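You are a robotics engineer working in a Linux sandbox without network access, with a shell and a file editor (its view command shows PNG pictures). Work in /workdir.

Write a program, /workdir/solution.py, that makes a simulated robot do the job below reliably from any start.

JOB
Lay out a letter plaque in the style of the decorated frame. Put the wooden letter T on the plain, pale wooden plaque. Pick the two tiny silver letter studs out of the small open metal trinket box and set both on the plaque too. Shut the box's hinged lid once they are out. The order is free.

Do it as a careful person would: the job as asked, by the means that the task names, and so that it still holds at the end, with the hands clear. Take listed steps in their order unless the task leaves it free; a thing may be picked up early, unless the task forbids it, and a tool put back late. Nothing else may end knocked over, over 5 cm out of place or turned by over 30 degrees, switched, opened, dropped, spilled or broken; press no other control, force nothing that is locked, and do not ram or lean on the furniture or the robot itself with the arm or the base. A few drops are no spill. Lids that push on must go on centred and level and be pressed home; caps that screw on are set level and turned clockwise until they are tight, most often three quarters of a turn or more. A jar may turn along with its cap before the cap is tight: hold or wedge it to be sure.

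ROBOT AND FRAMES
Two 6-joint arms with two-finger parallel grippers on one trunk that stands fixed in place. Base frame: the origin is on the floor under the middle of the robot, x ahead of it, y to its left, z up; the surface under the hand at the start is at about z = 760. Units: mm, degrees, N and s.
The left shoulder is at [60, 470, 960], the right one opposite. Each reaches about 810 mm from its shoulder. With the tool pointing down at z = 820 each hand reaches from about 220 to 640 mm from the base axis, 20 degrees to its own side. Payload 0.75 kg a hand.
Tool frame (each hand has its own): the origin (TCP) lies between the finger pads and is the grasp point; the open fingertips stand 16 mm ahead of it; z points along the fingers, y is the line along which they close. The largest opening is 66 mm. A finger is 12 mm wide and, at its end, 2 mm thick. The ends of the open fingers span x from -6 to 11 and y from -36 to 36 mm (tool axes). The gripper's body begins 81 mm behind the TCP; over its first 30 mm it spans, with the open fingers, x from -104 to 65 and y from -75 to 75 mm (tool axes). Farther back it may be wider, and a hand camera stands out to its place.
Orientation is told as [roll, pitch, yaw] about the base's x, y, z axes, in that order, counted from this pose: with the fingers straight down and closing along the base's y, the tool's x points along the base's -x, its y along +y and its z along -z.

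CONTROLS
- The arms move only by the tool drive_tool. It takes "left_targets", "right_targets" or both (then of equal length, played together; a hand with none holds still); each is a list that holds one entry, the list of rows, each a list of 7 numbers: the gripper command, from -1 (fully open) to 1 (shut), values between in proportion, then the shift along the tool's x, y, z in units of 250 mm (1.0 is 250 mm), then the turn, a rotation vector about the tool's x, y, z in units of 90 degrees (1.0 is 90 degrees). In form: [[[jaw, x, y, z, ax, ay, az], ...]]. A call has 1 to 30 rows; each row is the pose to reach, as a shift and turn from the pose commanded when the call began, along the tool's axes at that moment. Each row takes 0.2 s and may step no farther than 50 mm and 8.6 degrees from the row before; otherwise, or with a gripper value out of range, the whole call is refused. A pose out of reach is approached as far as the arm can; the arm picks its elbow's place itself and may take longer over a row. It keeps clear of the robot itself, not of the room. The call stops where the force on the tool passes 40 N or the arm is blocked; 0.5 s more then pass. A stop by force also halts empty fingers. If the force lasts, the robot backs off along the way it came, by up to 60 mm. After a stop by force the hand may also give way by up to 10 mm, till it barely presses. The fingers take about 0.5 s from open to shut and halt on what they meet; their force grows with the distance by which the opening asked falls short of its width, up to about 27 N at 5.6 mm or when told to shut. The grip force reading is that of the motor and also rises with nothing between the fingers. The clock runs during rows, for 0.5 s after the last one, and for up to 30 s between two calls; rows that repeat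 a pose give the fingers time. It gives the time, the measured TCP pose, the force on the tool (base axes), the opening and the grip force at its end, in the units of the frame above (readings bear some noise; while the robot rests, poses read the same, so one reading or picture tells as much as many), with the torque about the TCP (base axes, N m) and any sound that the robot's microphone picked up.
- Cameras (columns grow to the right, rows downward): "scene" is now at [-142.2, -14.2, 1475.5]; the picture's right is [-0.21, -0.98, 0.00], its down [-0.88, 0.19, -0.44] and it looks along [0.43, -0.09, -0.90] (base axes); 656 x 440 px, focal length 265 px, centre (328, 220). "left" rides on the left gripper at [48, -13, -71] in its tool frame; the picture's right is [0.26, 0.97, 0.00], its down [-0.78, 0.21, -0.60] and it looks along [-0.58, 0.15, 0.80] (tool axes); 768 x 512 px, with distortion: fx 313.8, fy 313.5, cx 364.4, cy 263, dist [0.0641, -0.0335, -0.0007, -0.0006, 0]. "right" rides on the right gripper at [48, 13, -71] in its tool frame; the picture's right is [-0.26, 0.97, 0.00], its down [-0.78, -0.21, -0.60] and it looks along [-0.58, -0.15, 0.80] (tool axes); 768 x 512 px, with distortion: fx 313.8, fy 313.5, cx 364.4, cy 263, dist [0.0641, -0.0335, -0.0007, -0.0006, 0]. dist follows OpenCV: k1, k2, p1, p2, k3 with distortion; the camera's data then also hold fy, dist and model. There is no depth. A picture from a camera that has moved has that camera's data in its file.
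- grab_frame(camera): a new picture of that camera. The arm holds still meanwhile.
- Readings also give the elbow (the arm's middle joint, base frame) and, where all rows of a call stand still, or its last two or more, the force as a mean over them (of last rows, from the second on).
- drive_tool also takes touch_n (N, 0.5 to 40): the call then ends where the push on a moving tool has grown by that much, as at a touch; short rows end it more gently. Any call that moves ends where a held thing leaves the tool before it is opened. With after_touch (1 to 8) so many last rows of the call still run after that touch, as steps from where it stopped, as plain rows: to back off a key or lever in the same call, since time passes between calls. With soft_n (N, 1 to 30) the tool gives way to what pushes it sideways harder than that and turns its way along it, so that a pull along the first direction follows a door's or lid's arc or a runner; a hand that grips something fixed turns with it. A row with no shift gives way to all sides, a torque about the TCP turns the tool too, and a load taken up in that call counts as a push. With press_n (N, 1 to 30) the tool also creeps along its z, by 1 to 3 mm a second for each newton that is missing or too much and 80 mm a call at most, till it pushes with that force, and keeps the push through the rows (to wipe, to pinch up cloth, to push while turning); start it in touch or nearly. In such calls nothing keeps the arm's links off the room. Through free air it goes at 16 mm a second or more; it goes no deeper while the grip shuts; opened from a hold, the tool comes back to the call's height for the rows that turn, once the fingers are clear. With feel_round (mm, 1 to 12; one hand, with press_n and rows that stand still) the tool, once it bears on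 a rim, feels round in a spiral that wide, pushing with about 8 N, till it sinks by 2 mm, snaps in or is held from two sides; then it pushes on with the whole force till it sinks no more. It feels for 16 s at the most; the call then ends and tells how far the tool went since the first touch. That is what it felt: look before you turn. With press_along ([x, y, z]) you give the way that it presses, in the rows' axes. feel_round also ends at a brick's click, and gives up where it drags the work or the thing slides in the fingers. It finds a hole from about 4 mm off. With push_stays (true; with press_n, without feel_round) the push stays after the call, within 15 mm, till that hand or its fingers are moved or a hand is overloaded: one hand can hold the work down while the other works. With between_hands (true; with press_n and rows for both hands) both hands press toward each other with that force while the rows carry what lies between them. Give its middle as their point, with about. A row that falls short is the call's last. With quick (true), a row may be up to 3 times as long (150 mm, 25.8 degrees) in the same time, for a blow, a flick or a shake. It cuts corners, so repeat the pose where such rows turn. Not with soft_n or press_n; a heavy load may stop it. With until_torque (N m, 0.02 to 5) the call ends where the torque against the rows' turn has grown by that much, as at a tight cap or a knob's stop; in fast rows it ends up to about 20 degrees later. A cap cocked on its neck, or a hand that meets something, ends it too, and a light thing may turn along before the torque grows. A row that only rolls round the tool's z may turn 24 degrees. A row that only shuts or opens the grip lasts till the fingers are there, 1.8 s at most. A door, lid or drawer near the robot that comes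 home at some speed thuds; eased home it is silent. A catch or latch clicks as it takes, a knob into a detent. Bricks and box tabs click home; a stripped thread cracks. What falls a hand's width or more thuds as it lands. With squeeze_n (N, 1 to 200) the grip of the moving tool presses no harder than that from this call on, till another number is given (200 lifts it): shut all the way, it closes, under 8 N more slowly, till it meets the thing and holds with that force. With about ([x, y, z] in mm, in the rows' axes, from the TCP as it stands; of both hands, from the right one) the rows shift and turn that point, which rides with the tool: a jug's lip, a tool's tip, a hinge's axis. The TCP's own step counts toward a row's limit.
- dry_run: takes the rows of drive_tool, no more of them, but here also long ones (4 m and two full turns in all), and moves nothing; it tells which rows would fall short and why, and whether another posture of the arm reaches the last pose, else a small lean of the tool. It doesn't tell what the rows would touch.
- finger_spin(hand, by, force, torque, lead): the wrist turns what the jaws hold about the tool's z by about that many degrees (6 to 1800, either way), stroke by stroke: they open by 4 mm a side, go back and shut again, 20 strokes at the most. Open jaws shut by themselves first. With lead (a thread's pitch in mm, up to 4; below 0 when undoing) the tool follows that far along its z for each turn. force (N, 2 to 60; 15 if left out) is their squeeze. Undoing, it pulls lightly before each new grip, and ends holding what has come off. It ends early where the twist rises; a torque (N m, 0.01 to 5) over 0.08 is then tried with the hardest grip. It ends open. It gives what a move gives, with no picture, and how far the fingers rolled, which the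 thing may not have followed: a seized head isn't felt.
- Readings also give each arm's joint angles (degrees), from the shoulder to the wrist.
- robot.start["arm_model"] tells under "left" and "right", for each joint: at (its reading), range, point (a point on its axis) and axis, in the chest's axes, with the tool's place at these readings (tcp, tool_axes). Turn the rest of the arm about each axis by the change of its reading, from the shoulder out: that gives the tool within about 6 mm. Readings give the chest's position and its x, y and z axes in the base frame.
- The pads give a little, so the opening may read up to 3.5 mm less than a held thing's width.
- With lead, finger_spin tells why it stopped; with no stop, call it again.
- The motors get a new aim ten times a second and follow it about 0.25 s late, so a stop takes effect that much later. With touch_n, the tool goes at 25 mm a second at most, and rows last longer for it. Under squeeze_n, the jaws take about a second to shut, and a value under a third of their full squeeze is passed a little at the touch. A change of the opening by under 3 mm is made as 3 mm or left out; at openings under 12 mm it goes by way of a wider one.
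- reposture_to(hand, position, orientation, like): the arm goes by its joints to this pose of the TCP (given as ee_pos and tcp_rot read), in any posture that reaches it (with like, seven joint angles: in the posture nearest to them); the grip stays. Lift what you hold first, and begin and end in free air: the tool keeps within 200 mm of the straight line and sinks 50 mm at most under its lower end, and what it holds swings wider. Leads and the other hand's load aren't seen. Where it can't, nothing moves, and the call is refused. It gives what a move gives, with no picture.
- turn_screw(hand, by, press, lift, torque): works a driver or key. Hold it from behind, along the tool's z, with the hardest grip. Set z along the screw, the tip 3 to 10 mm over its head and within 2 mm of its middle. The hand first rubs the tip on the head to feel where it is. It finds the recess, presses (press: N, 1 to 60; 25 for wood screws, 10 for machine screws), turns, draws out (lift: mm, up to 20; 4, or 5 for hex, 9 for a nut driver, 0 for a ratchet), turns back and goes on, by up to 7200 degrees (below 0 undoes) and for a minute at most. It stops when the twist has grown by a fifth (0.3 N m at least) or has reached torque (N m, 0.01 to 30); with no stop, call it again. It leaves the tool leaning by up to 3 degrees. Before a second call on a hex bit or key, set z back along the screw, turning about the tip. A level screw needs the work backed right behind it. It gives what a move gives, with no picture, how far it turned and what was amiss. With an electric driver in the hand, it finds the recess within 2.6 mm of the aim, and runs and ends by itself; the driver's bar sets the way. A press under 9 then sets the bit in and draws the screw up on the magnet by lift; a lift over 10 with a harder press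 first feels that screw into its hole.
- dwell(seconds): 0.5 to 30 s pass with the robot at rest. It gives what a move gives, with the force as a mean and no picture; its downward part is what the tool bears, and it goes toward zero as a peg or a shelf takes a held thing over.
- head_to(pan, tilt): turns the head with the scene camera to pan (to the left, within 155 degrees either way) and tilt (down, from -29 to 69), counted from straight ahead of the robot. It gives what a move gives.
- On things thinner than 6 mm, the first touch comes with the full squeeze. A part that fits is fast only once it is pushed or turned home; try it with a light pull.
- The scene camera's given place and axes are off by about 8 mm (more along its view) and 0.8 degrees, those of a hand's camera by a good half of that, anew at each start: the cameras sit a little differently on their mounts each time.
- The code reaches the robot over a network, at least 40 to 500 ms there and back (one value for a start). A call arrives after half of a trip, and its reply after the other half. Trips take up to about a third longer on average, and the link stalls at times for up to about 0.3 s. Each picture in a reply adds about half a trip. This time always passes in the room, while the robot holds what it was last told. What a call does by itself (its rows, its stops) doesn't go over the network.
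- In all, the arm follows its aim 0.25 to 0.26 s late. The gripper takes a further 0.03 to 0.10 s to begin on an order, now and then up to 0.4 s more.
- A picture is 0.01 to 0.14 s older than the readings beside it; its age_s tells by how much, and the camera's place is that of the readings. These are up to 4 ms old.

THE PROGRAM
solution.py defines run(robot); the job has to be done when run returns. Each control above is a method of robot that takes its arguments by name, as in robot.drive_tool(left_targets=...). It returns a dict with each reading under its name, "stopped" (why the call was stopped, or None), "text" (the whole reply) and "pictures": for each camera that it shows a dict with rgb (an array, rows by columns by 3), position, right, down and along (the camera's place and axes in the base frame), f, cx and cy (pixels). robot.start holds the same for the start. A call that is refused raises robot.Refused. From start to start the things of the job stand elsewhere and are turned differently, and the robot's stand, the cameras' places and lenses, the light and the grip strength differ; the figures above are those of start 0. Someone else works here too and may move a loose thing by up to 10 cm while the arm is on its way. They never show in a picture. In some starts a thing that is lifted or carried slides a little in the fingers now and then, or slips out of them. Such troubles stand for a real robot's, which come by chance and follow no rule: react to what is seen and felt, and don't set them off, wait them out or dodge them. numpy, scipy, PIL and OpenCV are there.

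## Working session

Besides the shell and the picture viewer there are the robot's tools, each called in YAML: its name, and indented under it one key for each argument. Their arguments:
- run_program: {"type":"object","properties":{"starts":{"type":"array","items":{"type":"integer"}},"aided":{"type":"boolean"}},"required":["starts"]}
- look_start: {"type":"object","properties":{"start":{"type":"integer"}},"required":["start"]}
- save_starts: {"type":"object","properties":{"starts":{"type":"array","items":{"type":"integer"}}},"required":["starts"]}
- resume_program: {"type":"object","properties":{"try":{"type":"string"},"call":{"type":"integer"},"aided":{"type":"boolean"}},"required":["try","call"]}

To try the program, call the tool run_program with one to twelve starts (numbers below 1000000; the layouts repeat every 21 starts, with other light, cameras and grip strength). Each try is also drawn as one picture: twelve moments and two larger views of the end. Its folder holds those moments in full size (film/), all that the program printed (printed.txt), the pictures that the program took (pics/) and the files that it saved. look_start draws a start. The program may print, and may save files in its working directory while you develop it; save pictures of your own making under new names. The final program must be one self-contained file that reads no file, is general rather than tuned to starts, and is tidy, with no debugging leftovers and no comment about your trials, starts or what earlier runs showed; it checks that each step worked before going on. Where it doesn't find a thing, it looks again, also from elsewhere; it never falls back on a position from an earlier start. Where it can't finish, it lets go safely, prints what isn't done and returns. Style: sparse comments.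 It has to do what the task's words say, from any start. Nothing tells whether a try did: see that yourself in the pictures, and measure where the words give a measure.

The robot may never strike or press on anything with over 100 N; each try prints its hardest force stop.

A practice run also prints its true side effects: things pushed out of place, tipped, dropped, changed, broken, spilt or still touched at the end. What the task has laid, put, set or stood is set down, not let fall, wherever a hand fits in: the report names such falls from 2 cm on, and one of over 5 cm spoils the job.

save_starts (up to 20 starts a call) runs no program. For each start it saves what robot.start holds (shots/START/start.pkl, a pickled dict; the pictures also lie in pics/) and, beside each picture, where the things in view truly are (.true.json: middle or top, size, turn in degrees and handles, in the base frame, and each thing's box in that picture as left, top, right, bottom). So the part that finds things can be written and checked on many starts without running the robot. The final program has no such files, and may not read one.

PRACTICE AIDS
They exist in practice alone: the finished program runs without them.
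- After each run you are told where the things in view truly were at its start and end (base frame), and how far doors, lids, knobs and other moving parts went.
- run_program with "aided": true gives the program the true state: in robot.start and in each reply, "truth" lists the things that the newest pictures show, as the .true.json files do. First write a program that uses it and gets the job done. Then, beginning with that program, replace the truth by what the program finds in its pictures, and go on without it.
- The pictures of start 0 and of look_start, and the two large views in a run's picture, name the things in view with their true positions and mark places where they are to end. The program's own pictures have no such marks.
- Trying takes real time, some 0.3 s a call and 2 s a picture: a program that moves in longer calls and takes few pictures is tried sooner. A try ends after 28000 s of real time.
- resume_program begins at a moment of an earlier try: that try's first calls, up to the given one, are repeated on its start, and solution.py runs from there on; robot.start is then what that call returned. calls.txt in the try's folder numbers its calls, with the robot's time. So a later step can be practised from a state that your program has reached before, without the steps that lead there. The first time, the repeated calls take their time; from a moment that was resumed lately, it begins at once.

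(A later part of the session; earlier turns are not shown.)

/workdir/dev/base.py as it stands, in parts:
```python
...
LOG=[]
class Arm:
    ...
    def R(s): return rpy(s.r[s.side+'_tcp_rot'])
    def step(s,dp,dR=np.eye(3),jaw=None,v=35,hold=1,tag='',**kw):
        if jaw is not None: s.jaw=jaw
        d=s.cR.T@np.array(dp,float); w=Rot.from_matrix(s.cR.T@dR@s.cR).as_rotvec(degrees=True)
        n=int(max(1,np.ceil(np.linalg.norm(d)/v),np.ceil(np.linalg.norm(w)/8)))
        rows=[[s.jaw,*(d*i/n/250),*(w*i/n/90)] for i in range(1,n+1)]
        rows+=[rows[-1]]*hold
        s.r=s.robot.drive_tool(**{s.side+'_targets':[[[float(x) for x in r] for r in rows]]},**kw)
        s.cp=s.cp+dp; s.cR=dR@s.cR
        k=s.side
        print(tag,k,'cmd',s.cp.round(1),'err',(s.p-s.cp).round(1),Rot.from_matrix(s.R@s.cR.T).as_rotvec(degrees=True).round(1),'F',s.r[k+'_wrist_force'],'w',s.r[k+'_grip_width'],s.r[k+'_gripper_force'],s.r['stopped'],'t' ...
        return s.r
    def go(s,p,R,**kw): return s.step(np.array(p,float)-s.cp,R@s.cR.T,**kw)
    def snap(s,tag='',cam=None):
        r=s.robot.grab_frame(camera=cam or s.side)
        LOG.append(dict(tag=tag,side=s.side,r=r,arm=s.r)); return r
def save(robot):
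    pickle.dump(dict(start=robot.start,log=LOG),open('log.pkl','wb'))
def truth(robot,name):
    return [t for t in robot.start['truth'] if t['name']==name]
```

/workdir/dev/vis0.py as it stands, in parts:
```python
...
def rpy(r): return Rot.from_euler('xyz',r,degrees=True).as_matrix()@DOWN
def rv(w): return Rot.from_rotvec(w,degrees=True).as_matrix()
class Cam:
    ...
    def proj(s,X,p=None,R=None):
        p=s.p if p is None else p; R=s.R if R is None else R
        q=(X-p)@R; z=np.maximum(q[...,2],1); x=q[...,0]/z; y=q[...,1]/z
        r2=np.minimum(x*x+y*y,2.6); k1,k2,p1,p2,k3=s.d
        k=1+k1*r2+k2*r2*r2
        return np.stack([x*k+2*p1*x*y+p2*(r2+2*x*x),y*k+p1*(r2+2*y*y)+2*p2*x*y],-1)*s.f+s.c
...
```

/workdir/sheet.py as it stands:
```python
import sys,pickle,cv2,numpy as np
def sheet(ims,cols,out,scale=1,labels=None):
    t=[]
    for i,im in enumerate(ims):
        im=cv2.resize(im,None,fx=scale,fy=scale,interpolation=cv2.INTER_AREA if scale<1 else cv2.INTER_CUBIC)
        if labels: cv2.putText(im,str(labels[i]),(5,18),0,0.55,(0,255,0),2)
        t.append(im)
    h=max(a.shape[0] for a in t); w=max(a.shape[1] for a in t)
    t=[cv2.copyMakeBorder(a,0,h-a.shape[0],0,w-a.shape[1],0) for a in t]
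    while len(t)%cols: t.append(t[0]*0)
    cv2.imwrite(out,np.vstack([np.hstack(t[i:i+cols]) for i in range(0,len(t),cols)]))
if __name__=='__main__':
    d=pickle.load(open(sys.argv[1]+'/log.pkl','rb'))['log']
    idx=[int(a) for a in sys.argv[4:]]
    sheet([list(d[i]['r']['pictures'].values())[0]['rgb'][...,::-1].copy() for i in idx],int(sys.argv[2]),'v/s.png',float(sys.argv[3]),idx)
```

View /workdir/v/s.png

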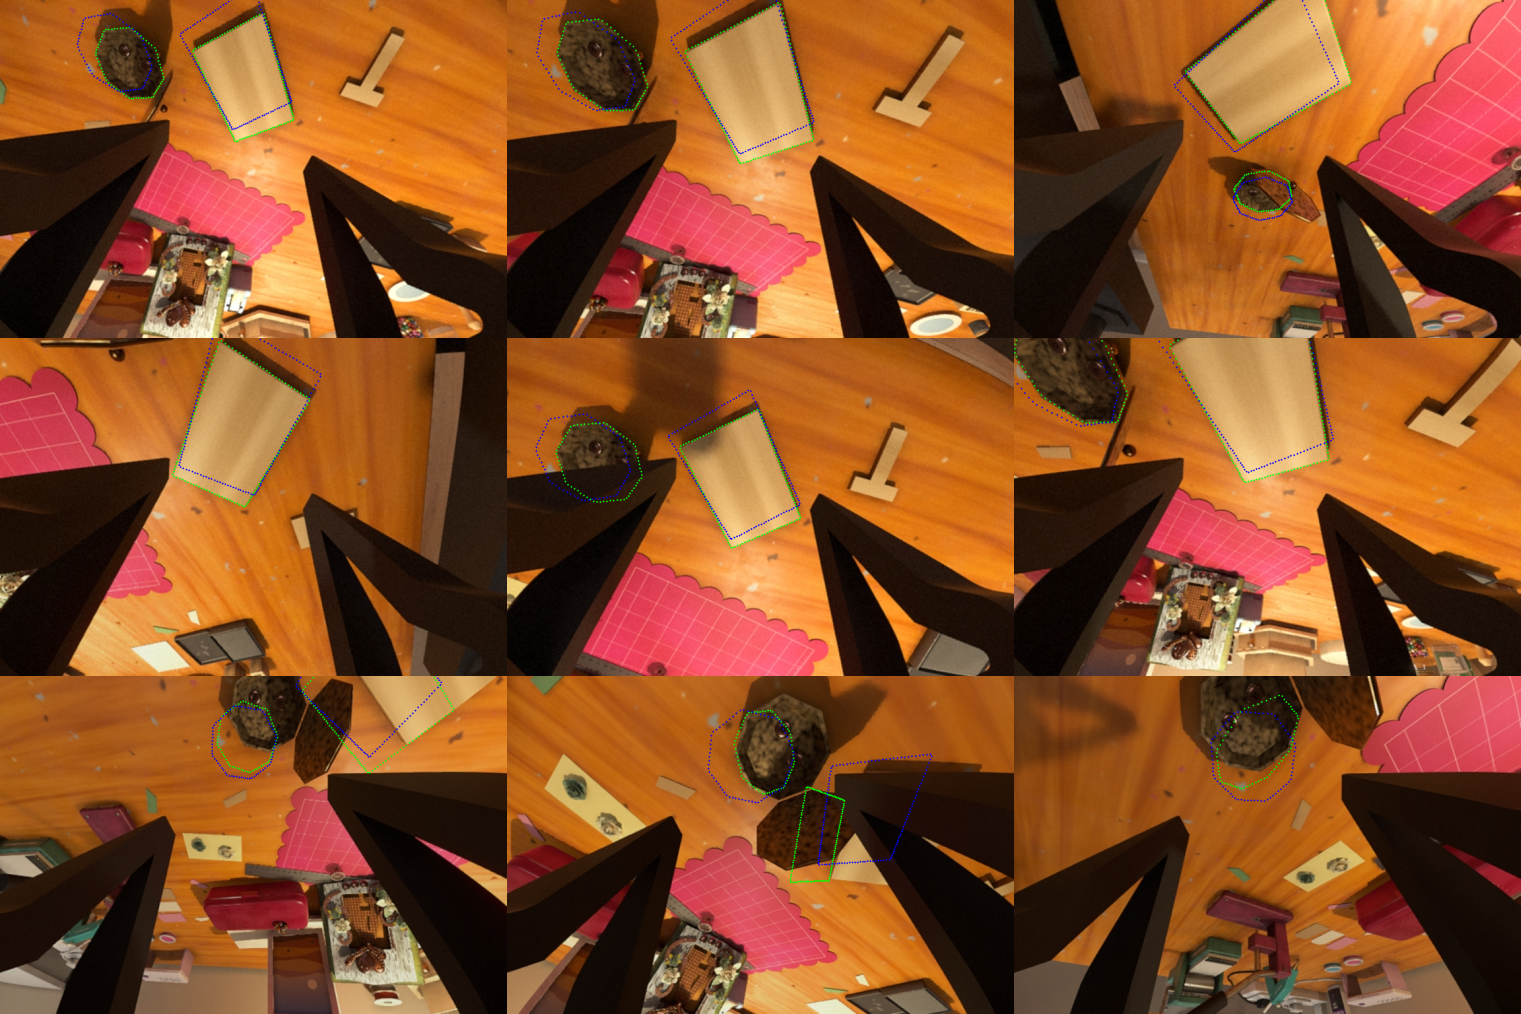

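```bash
cd /workdir; python3 -c "
import cv2,numpy as np,pickle
from sheet import sheet
d=pickle.load(open('runs/004_start0/log.pkl','rb'))['log']
t=[];lab=[]
for i in (16,12,14,15,28,24,26,27):
    im=d[i]['r']['pictures'][d[i]['side']]['rgb'][120:340,200:560,::-1]
    t.append((255*(im/255.)**.5).astype(np.uint8)); lab.append((i,d[i]['arm'][d[i]['side']+'_grip_width']))
sheet(t,2,'v/s.png',2,lab)
import sys; sys.path.insert(0,'dev')
from vis0 import *
np.set_printoptions(suppress=True,precision=3,linewidth=200)
for s in range(0,40,8):
    st=pickle.load(open(f'shots/{s}/start.pkl','rb'))
    for k in ('left','right'):
        c=Cam(st['pictures'][k]); R=rpy(st[k+'_tcp_rot']); print(k,R.T@(c.p-st[k+'_ee_pos']),(R.T@c.R).T.ravel())
"
```

```text
left [ 49.288 -13.251 -70.115] [ 0.254  0.967  0.001 -0.775  0.205 -0.597 -0.578  0.151  0.802]
right [ 47.745  12.882 -70.722] [-0.258  0.966  0.    -0.775 -0.207 -0.597 -0.576 -0.154  0.802]
left [ 49.812 -12.644 -70.128] [ 0.257  0.967 -0.001 -0.775  0.205 -0.597 -0.577  0.154  0.802]
right [ 47.695  12.883 -70.784] [-0.255  0.967 -0.001 -0.776 -0.205 -0.597 -0.578 -0.151  0.802]
left [ 49.389 -13.273 -70.19 ] [ 0.255  0.967  0.    -0.776  0.205 -0.596 -0.576  0.152  0.803]
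right [ 48.098  13.186 -71.177] [-0.258  0.966  0.002 -0.776 -0.206 -0.596 -0.575 -0.155  0.803]
left [ 46.714 -11.891 -70.099] [ 0.256  0.967  0.    -0.776  0.205 -0.596 -0.577  0.152  0.803]
right [ 47.872  12.565 -70.88 ] [-0.256  0.967  0.001 -0.776 -0.205 -0.597 -0.577 -0.154  0.803]
left [ 48.792 -11.413 -70.038] [ 0.257  0.966 -0.002 -0.775  0.205 -0.597 -0.577  0.155  0.802]
right [ 47.742  12.624 -70.776] [-0.256  0.967 -0.001 -0.776 -0.206 -0.597 -0.577 -0.152  0.803]
```

View /workdir/v/s.png

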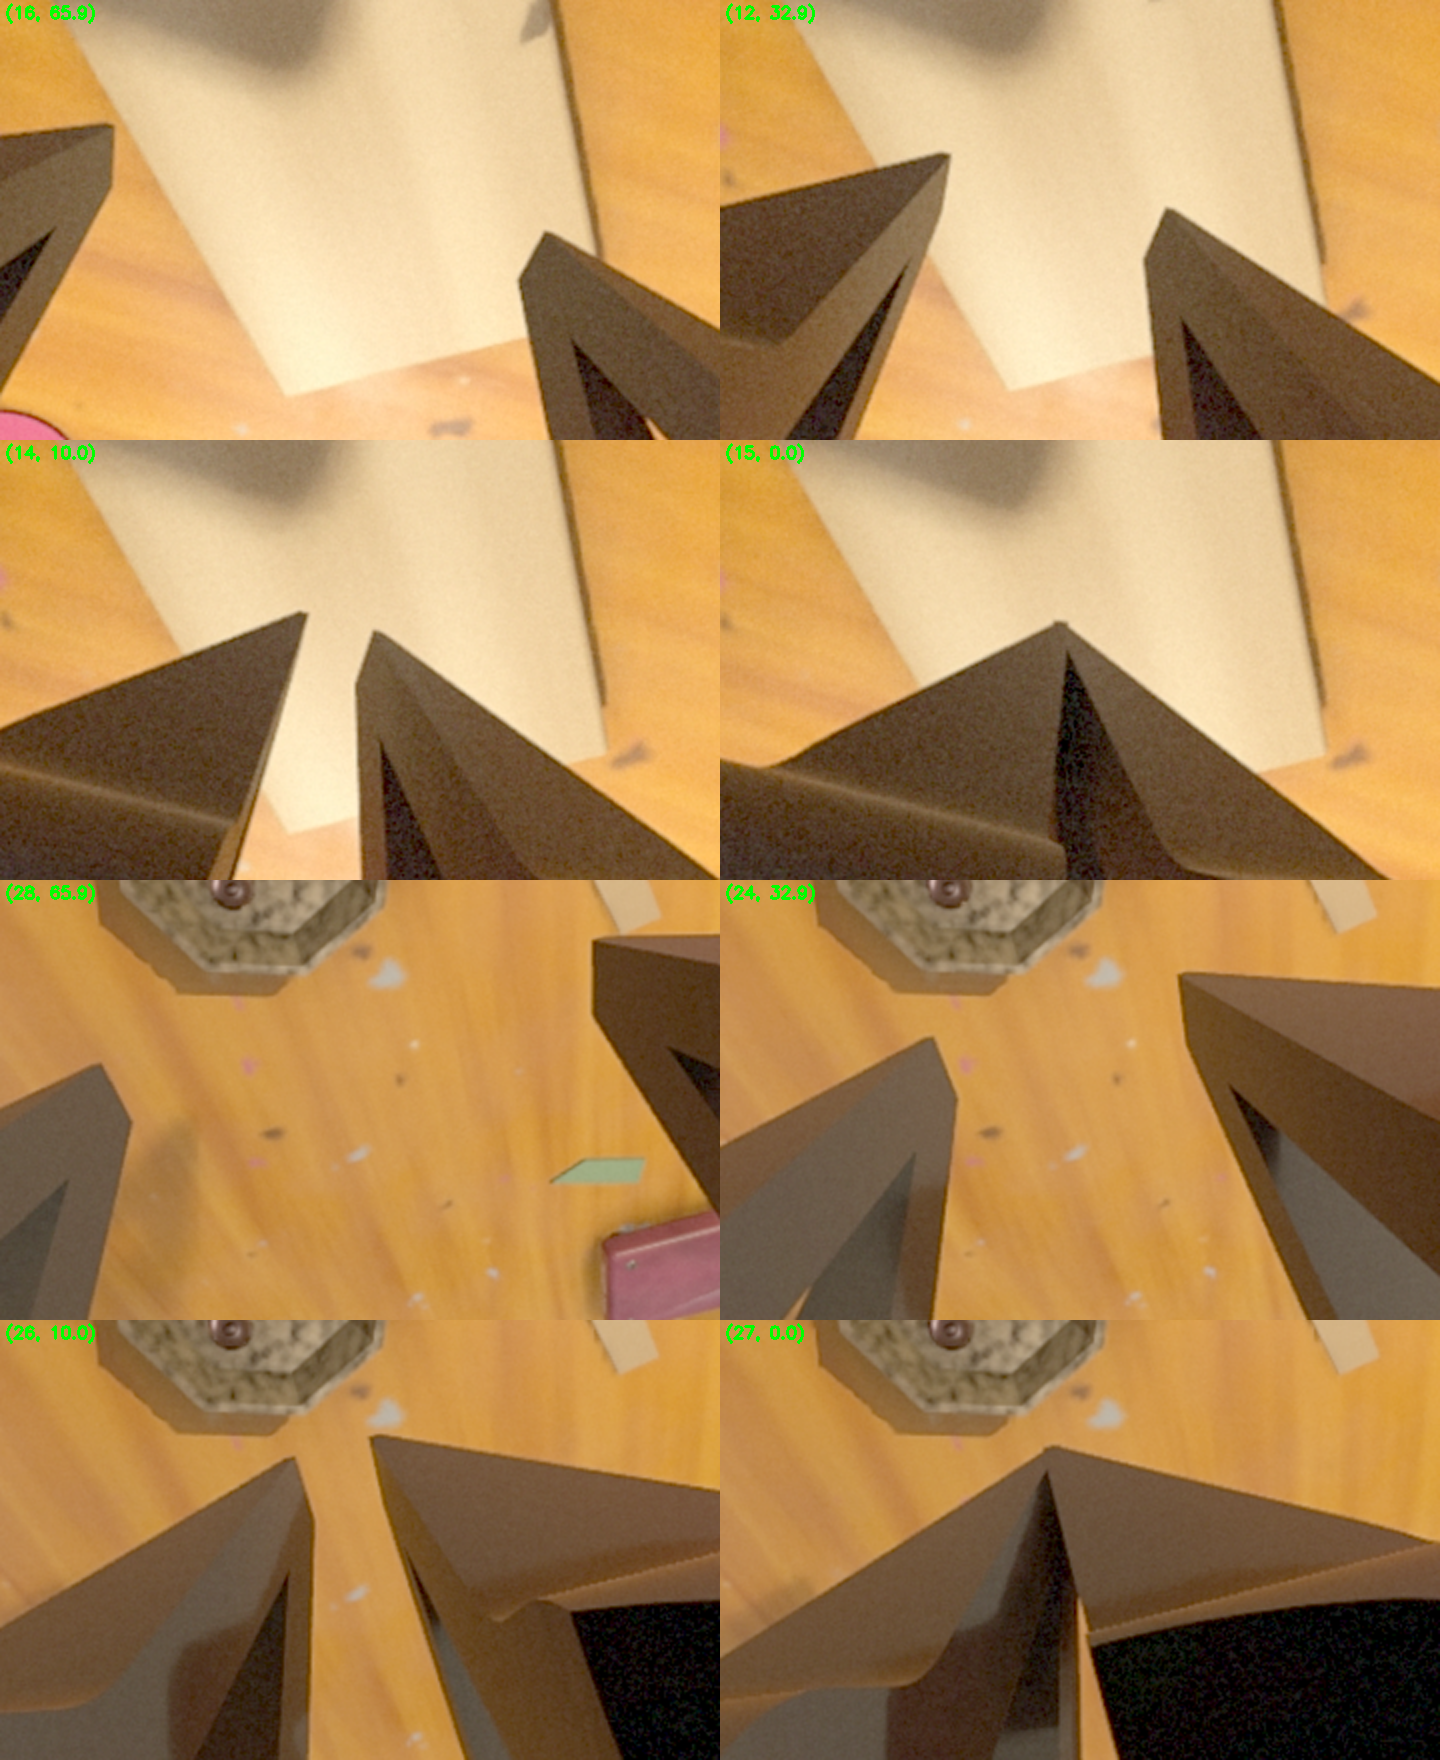

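```bash
cd /workdir; cat > a2.py <<'E'
import sys; sys.path.insert(0,'dev')
from vis0 import *
from sheet import sheet
np.set_printoptions(suppress=True,precision=2,linewidth=200)
D=pickle.load(open('runs/004_start0/log.pkl','rb'))
for i in (0,3,5,10,16,17,20,28):
    e=D['log'][i];k=e['side']; c=Cam(e['r']['pictures'][k]); R=rpy(e['arm'][k+'_tcp_rot']); print(k,R.T@(c.p-e['arm'][k+'_ee_pos']))
def nominal(k):
    s=1 if k=='left' else -1
    return np.array([48,-13*s,-71.]),Rot.from_matrix(np.array([[.256*s,.967,0],[-.776,.2055*s,-.597],[-.577,.153*s,.802]]).T).as_matrix()
cam=Cam(D['log'][16]['r']['pictures']['left'])
p,R=nominal('left')
for nm,obs in dict(A=[(-33,256.5,183),(33,474,236.5),(-16.45,315,197.5),(16.45,423.5,224.5),(-5,353.5,206.5),(5,387.5,215.5)],B=[(-33,255.5,213.5),(33,459.5,260.5),(-16.45,311,224),(16.45,412,250),(5,378,242.5)]).items():
    o=np.array(obs)
    r=least_squares(lambda x:(cam.proj(np.stack([x[0]+0*o[:,0],x[1]+o[:,0]+x[3]*np.sign(o[:,0]),x[2]+0*o[:,0]],1),p,R)-o[:,1:]).ravel(),[0,0,16,0])
    print(nm,r.x,r.fun)
E
python3 a2.py
```

```text
left [ 49.03 -13.07 -69.98]
left [ 47.01 -13.8  -70.2 ]
left [ 48.76 -13.17 -69.74]
left [ 49.03 -13.45 -69.91]
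left [ 49.37 -13.26 -70.16]
right [ 47.86  12.92 -71.08]
right [ 47.97  12.4  -70.66]
right [ 48.46  12.62 -71.  ]
A [ 6.42  0.03 13.27  0.29] [-0.54  0.37 -0.31 -0.88  0.08  0.37  0.24 -0.58  0.15  0.71  0.41 -0.08]
B [-3.38  0.09 13.5   0.13] [-0.26  0.18  0.01 -0.84 -0.29  2.3   0.22 -0.85  0.34 -0.94]
```

```bash
cd /workdir; cat > a3.py <<'E'
import sys; sys.path.insert(0,'dev')
from vis0 import *
from sheet import sheet
from scipy.sparse import lil_matrix
np.set_printoptions(suppress=True,precision=2,linewidth=200)
D=pickle.load(open('runs/004_start0/log.pkl','rb'))
def nominal(k):
    s=1 if k=='left' else -1
    return np.array([48,-13*s,-71.]),Rot.from_matrix(np.array([[.256*s,.967,0],[-.776,.2055*s,-.597],[-.577,.153*s,.802]]).T).as_matrix()
def model(g,w):
    xa,xb,z,t0,dx,dy,dxb,y0=g
    P=[];T=[];O=[]
    for s in(-1,1):
        A=np.array([xa,s*(w/2+y0),z]);B=np.array([xb,s*(w/2+y0),z]);A2=A+[0,s*t0,0]
        for a,d,ts,o in[(B,A-B,np.linspace(.15,.85,12),[0,0,1]),(A2,np.array([dx,s*dy,-1]),np.linspace(2,24,14),[1,s,0]),(B,np.array([-dxb,0,-1]),np.linspace(2,34,14),[-1,0,0])]:
            for t in ts: P.append(a+t*d);T.append(d/np.linalg.norm(d));O.append(o)
    return np.array(P),np.array(T),np.array(O,float)
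def pose(k,x): p,R=nominal(k); return p+x[:3],rv(x[3:])@R
def ed(cam,P,T,O,p,R,rng):
    u=cam.proj(P,p,R); t=cam.proj(P+T*.5,p,R)-u; t/=np.linalg.norm(t,axis=1,keepdims=True)
    n=np.stack([t[:,1],-t[:,0]],1); n*=np.sign(((cam.proj(P+O*.5,p,R)-u)*n).sum(1))[:,None]
    s=np.arange(-rng,rng+.01,.5); g=u[:,None]+n[:,None]*s[None,:,None]
    v=map_coordinates(cam.red,[g[...,1],g[...,0]],order=1,mode='nearest')
    d=v[:,4:]-v[:,:-4]; k=d.argmax(1); i=np.arange(len(u)); kk=np.clip(k,1,d.shape[1]-2)
    a,b,c=d[i,kk-1],d[i,kk],d[i,kk+1]
    off=s[2:-2][kk]+.5*np.clip(.5*(a-c)/(a-2*b+c-1e-9),-1,1)
    return u+n*off[:,None],n,(b>20)&(k==kk)
obs=[]
for s in range(40):
    st=pickle.load(open(f'shots/{s}/start.pkl','rb'))
    for j,k in enumerate(('left','right')): obs.append((Cam(st['pictures'][k]),k,66.,2*s+j))
for i in(11,12,16,23,24,28):
    e=D['log'][i];k=e['side']; obs.append((Cam(e['r']['pictures'][k]),k,e['arm'][k+'_grip_width'],int(k=='right')))
for o in obs: o[0].red=cv2.GaussianBlur(o[0].rgb[...,0].astype(np.float32),(0,0),.7)
g=np.array([6.4,-3.4,13.4,1,.4,.45,.4,0]); X=np.zeros((80,6))
for rng in(30,20,12,8,5,3,3):
    E=[ed(c,*model(g,w),*pose(k,X[j]),rng) for c,k,w,j in obs]
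    def f(v):
        g=v[:8];X=v[8:].reshape(-1,6); M={w:model(g,w)[0] for w in {o[2] for o in obs}}
        return np.concatenate([((c.proj(M[w],*pose(k,X[j]))-e)*n).sum(1)*ok for (c,k,w,j),(e,n,ok) in zip(obs,E)]+[(X/[3,3,3,.3,.3,.3]).ravel()*.7])
    S=lil_matrix((len(obs)*80+480,488))
    for i,o in enumerate(obs): S[i*80:i*80+80,:8]=1; S[i*80:i*80+80,8+6*o[3]:14+6*o[3]]=1
    for i in range(480): S[len(obs)*80+i,8+i]=1
    r=least_squares(f,np.r_[g,X.ravel()],jac_sparsity=S,loss='soft_l1',f_scale=max(.5,rng/10),x_scale='jac',max_nfev=25); g=r.x[:8]; X=r.x[8:].reshape(-1,6)
    print(rng,g,np.median(abs(r.fun[:-480])),X.mean(0),X.std(0))
print(X[::2].mean(0),X[1::2].mean(0)); print(X[:6]); print(abs(X).max(0))
ims=[]
for c,k,w,j in [obs[i] for i in(0,3,10,81,84,57)]:
    im=cv2.resize(c.rgb[100:400,120:620,::-1],None,fx=1.5,fy=1.5)
    for u in (c.proj(model(g,w)[0],*pose(k,X[j]))-[120,100])*1.5: cv2.circle(im,tuple(np.round(u).astype(int).tolist()),1,(0,255,0),-1)
    ims.append(im)
sheet(ims,2,'v/s.png')
E
time python3 a3.py
```

```text
30 [ 7.01 -2.65 16.89  0.69  0.23  0.03  0.15  1.08] 0.7559743707408579 [-0.7   0.27 -1.94 -0.25  0.02  0.07] [3.79 3.56 4.07 2.02 0.7  1.89]
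20 [ 8.02 -2.93 19.55  0.09  0.26  0.16  0.17  0.94] 0.21054961117438922 [-0.25  0.91 -0.07 -0.09  0.03  0.39] [3.07 4.17 5.22 1.63 0.41 1.95]
12 [ 7.97 -2.99 19.61 -0.54  0.25  0.25  0.17  0.96] 0.16303103999111285 [-0.07  0.81 -0.08 -0.13 -0.01  0.34] [3.08 4.14 5.32 1.72 0.58 1.99]
8 [ 7.94 -2.89 19.51 -0.37  0.25  0.28  0.17  0.91] 0.14619973347355847 [-0.02  0.86 -0.07 -0.11 -0.01  0.35] [3.09 4.26 5.35 1.76 0.51 2.06]
5 [ 7.93 -2.83 19.47 -0.11  0.25  0.27  0.17  0.9 ] 0.11904588106334836 [ 0.03  0.89 -0.08 -0.09 -0.    0.34] [3.04 4.26 5.35 1.75 0.51 2.06]
3 [ 7.96 -2.81 19.43 -0.16  0.25  0.27  0.17  0.88] 0.10744407376456214 [ 0.02  0.91 -0.06 -0.08 -0.01  0.34] [3.06 4.22 5.3  1.73 0.47 2.04]
3 [ 7.95 -2.83 19.49 -0.17  0.25  0.27  0.17  0.93] 0.10868297526481258 [ 0.07  0.94 -0.12 -0.07 -0.01  0.35] [3.07 4.16 5.3  1.71 0.48 2.02]
[0.21 3.9  1.7  1.53 0.01 0.72] [-0.08 -2.02 -1.94 -1.68 -0.02 -0.01]
[[  1.39   3.25   2.04   1.84   0.65   0.47]
 [ -7.37  -6.51   8.91  -0.94  -0.35  -0.55]
 [  3.29   3.55  -1.29   1.45   0.64   0.27]
 [  3.25  -2.31   0.41  -1.22   0.14  -0.39]
 [ -0.98   2.73   4.93   1.68   0.05   0.65]
 [  3.91   1.64 -10.88  -1.78   0.21   1.23]]
[ 9.25 21.   13.97  3.58  1.96 14.95]
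real	0m33.663s
user	0m32.774s
sys	0m0.747s
```

View /workdir/v/s.png

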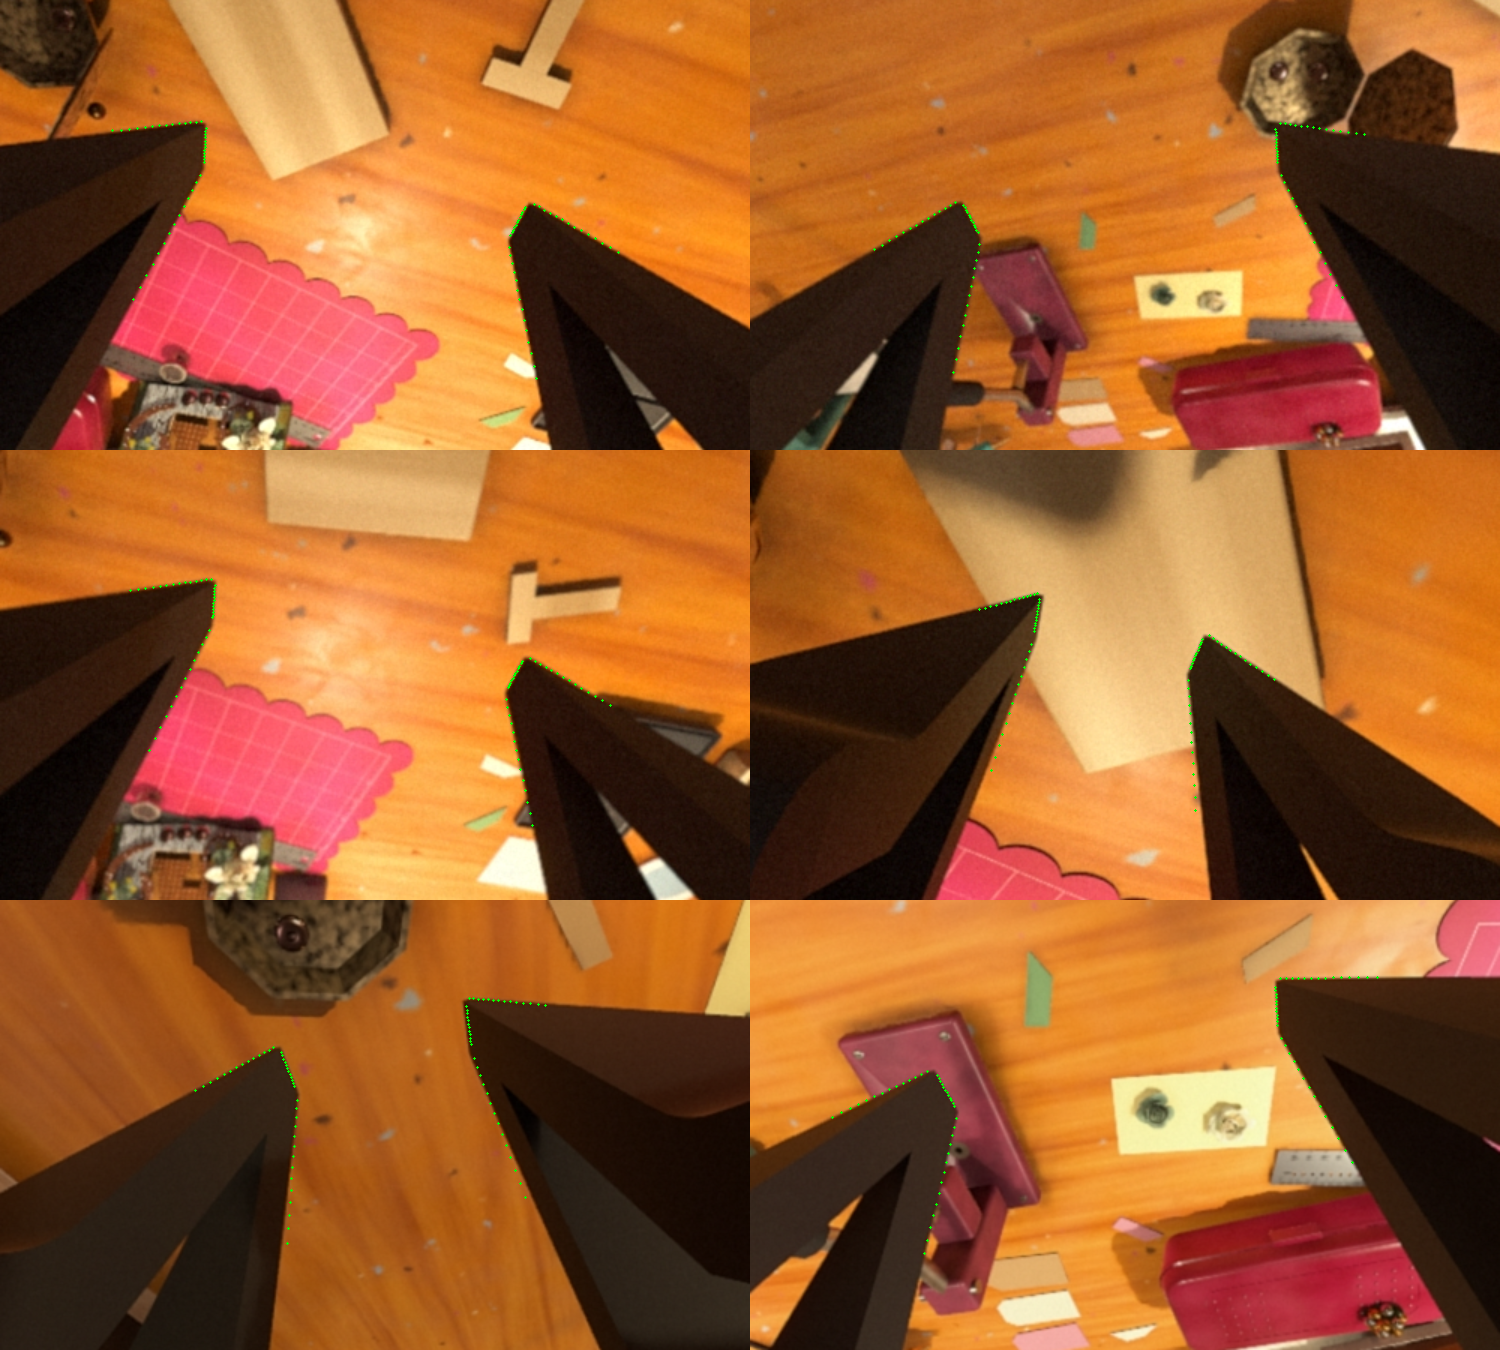

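```bash
cd /workdir; python3 - <<'E'
s=open('a3.py').read()
s=s.replace("xa,xb,z,t0,dx,dy,dxb,y0=g","xa,xb,z,t0,dx,dy,dxb,y0,dyb,yb=g").replace("B=np.array([xb,s*(w/2+y0),z])","B=np.array([xb,s*(w/2+yb),z])").replace("np.array([-dxb,0,-1])","np.array([-dxb,s*dyb,-1])")
s=s.replace("v[:8];X=v[8:]","v[:10];X=v[10:]").replace("488))","490))").replace(":8]=1; S[i*80:i*80+80,8+6*o[3]:14+6*o[3]]",":10]=1; S[i*80:i*80+80,10+6*o[3]:16+6*o[3]]").replace("+i,8+i]","+i,10+i]").replace("g=r.x[:8]; X=r.x[8:]","g=r.x[:10]; X=r.x[10:]")
s=s.replace("g=np.array([6.4,-3.4,13.4,1,.4,.45,.4,0])","g=np.array([7,-3.,16,1,.25,.4,.3,0,.1,0])").replace("loss='soft_l1'","loss='cauchy'").replace("[3,3,3,.3,.3,.3]).ravel()*.7","[6,6,6,.3,.3,.3]).ravel()*.3").replace("max_nfev=25","max_nfev=40")
s=s.replace("for i in(11,12,16,23,24,28):","for i in(11,12,16,23,24,28)*3:")
s=s.replace("print(X[::2].mean(0),X[1::2].mean(0));","print(np.median(X[::2],0),np.median(X[1::2],0),1.48*np.median(abs(X-np.median(X,0)),0));")
open('a3.py','w').write(s)
E
time python3 a3.py
```

```text
30 [ 7.46 -2.59 16.2   1.37  0.26  0.28  0.34  0.49  0.09  0.21] 0.41356333785313365 [-0.5   0.25 -0.44 -0.13 -0.24 -0.07] [2.22 1.31 3.76 0.69 0.91 0.73]
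20 [ 7.48 -2.32 16.16  1.47  0.25  0.31  0.34  0.42  0.09  0.24] 0.25033777228271037 [-0.4   0.28 -0.65 -0.12 -0.21 -0.08] [2.44 1.4  4.47 0.71 0.93 0.76]
12 [ 7.47 -2.4  16.2   1.66  0.25  0.32  0.33  0.4   0.09  0.28] 0.20448914643240118 [-0.37  0.28 -0.58 -0.12 -0.22 -0.09] [2.51 1.44 4.51 0.7  0.88 0.74]
8 [ 7.47 -2.41 16.2   1.81  0.24  0.33  0.33  0.37  0.09  0.28] 0.17762838926514155 [-0.36  0.28 -0.51 -0.11 -0.23 -0.09] [2.56 1.47 4.48 0.68 0.83 0.73]
5 [ 7.48 -2.41 16.19  1.88  0.24  0.33  0.33  0.35  0.09  0.28] 0.1525961857742835 [-0.35  0.28 -0.47 -0.11 -0.24 -0.09] [2.6  1.49 4.45 0.67 0.78 0.72]
3 [ 7.48 -2.39 16.19  1.95  0.24  0.33  0.33  0.34  0.09  0.27] 0.1387731008014643 [-0.35  0.28 -0.43 -0.11 -0.24 -0.09] [2.64 1.51 4.42 0.66 0.74 0.71]
3 [ 7.48 -2.38 16.17  2.    0.24  0.34  0.33  0.32  0.09  0.27] 0.13303854933037856 [-0.34  0.28 -0.4  -0.11 -0.24 -0.09] [2.67 1.53 4.4  0.65 0.71 0.7 ]
[-0.13  0.12  0.66 -0.08 -0.26 -0.29] [-1.26  0.02 -2.35 -0.04 -0.23  0.14] [2.58 1.58 4.25 0.45 0.66 0.46]
[[ 1.29  0.1   1.35  0.22  0.23 -0.26]
 [-6.37 -3.18  8.64  0.91 -1.89  0.28]
 [ 2.59  0.1  -2.25 -0.24  0.63 -0.51]
 [ 2.53  0.11 -0.8   0.13  0.35 -0.04]
 [-1.21 -0.02  4.16  0.19 -0.36  0.05]
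 [ 1.22 -0.03 -3.48 -0.02  0.07  0.19]]
[ 6.37  4.43 11.37  2.46  2.07  3.18]
real	1m1.217s
user	1m0.670s
sys	0m0.535s
```

```bash
cd /workdir; python3 -c "
import cv2,numpy as np
from sheet import sheet
t=[]
for i in (1,):
    im=cv2.imread(f'v/T{i}.png')
    im=cv2.resize(im,None,fx=2,fy=2)
    for k in range(0,1000,100): cv2.line(im,(k,0),(k,1000),(0,255,0),1); cv2.line(im,(0,k),(1000,k),(0,255,0),1)
    t.append(im)
sheet(t,1,'v/s.png',.8)"
```

```text
(no output)
```

View /workdir/v/s.png

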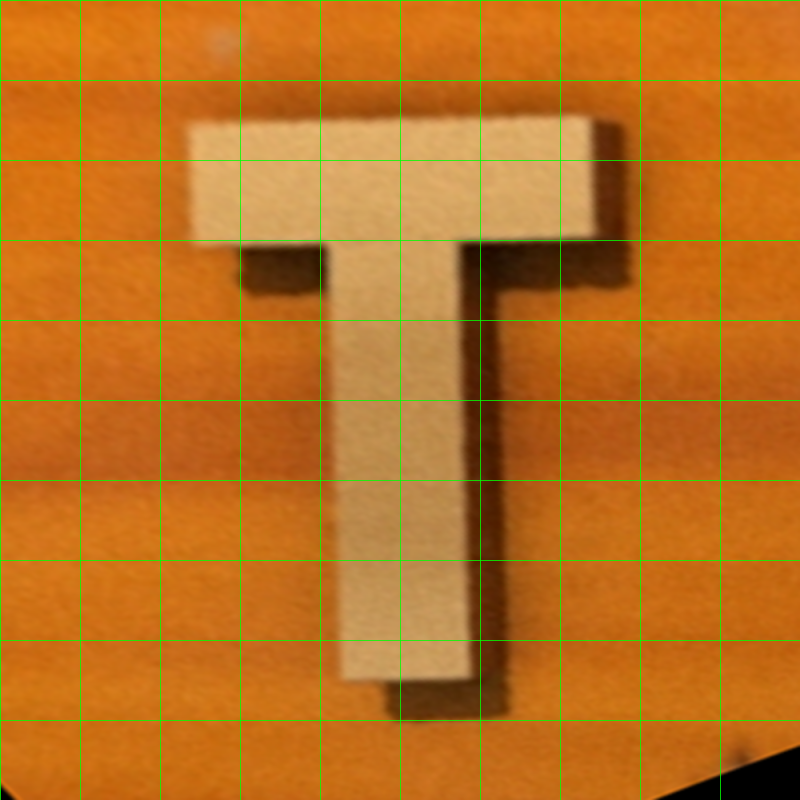

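```bash
cd /workdir; python3 - <<'E'
s=open('dev/base.py').read()
s=s.replace("        k=s.side\n        print(","        k=s.side; MOV.append((k,s.cp.copy(),s.cR.copy(),{a:b for a,b in s.r.items() if a not in('pictures','text')},tag))\n        if VERB: print(").replace("LOG=[]","LOG=[];MOV=[];VERB=False").replace("log=LOG)","log=LOG,mov=MOV)")
s+='''
def reach(side,p,yaw,lim=585):
    sh=np.array([60,470 if side=='left' else -470,960.]); d=(np.array(p)-sh)*[1,1,0]; d/=np.linalg.norm(d)
    for t in range(0,60):
        R=Rot.from_rotvec(np.cross(d,[0,0,1])*t,degrees=True).as_matrix()@rpy([0,0,yaw])
        if np.linalg.norm(p-200*R[:,2]-sh)<lim: return R
'''
open('dev/base.py','w').write(s)
E
cat > dev/e2.py <<'E'
def run(robot):
    L,R=Arm(robot,'left'),Arm(robot,'right')
    P,B,T=[np.array(truth(robot,n)[0]['centre']) for n in('wooden plaque','trinket box','wooden letter T')]
    R.go([300,-420,1020],rpy([0,0,0])); L.go([300,420,1020],rpy([0,0,0]))
    robot.head_to(pan=0,tilt=52); R.snap('scene','scene')
    def visit(A,c,dz,yaw,tag,back=15):
        p=c+[0,0,dz]-back*np.array([np.cos(np.radians(yaw)),np.sin(np.radians(yaw)),0])
        A.go(p,reach(A.side,p,yaw)); A.snap(tag)
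    for dz,yaw in[(200,-40),(110,-40),(60,-40),(110,50),(110,-130)]: visit(L,T,dz,yaw,'T')
    for dz,yaw in[(200,-50),(140,-50),(140,30),(140,-130)]: visit(L,P,dz,yaw,'plaque')
    L.go([300,420,1020],rpy([0,0,0]))
    for dz,yaw in[(200,67),(130,67),(130,-20),(130,140)]: visit(R,B,dz,yaw,'box')
    for dz,yaw in[(200,55),(150,55),(150,-20)]: visit(R,P,dz,yaw,'plaque')
    save(robot)
E
cat dev/base.py dev/e2.py > solution.py
```

```text
(no output)
```

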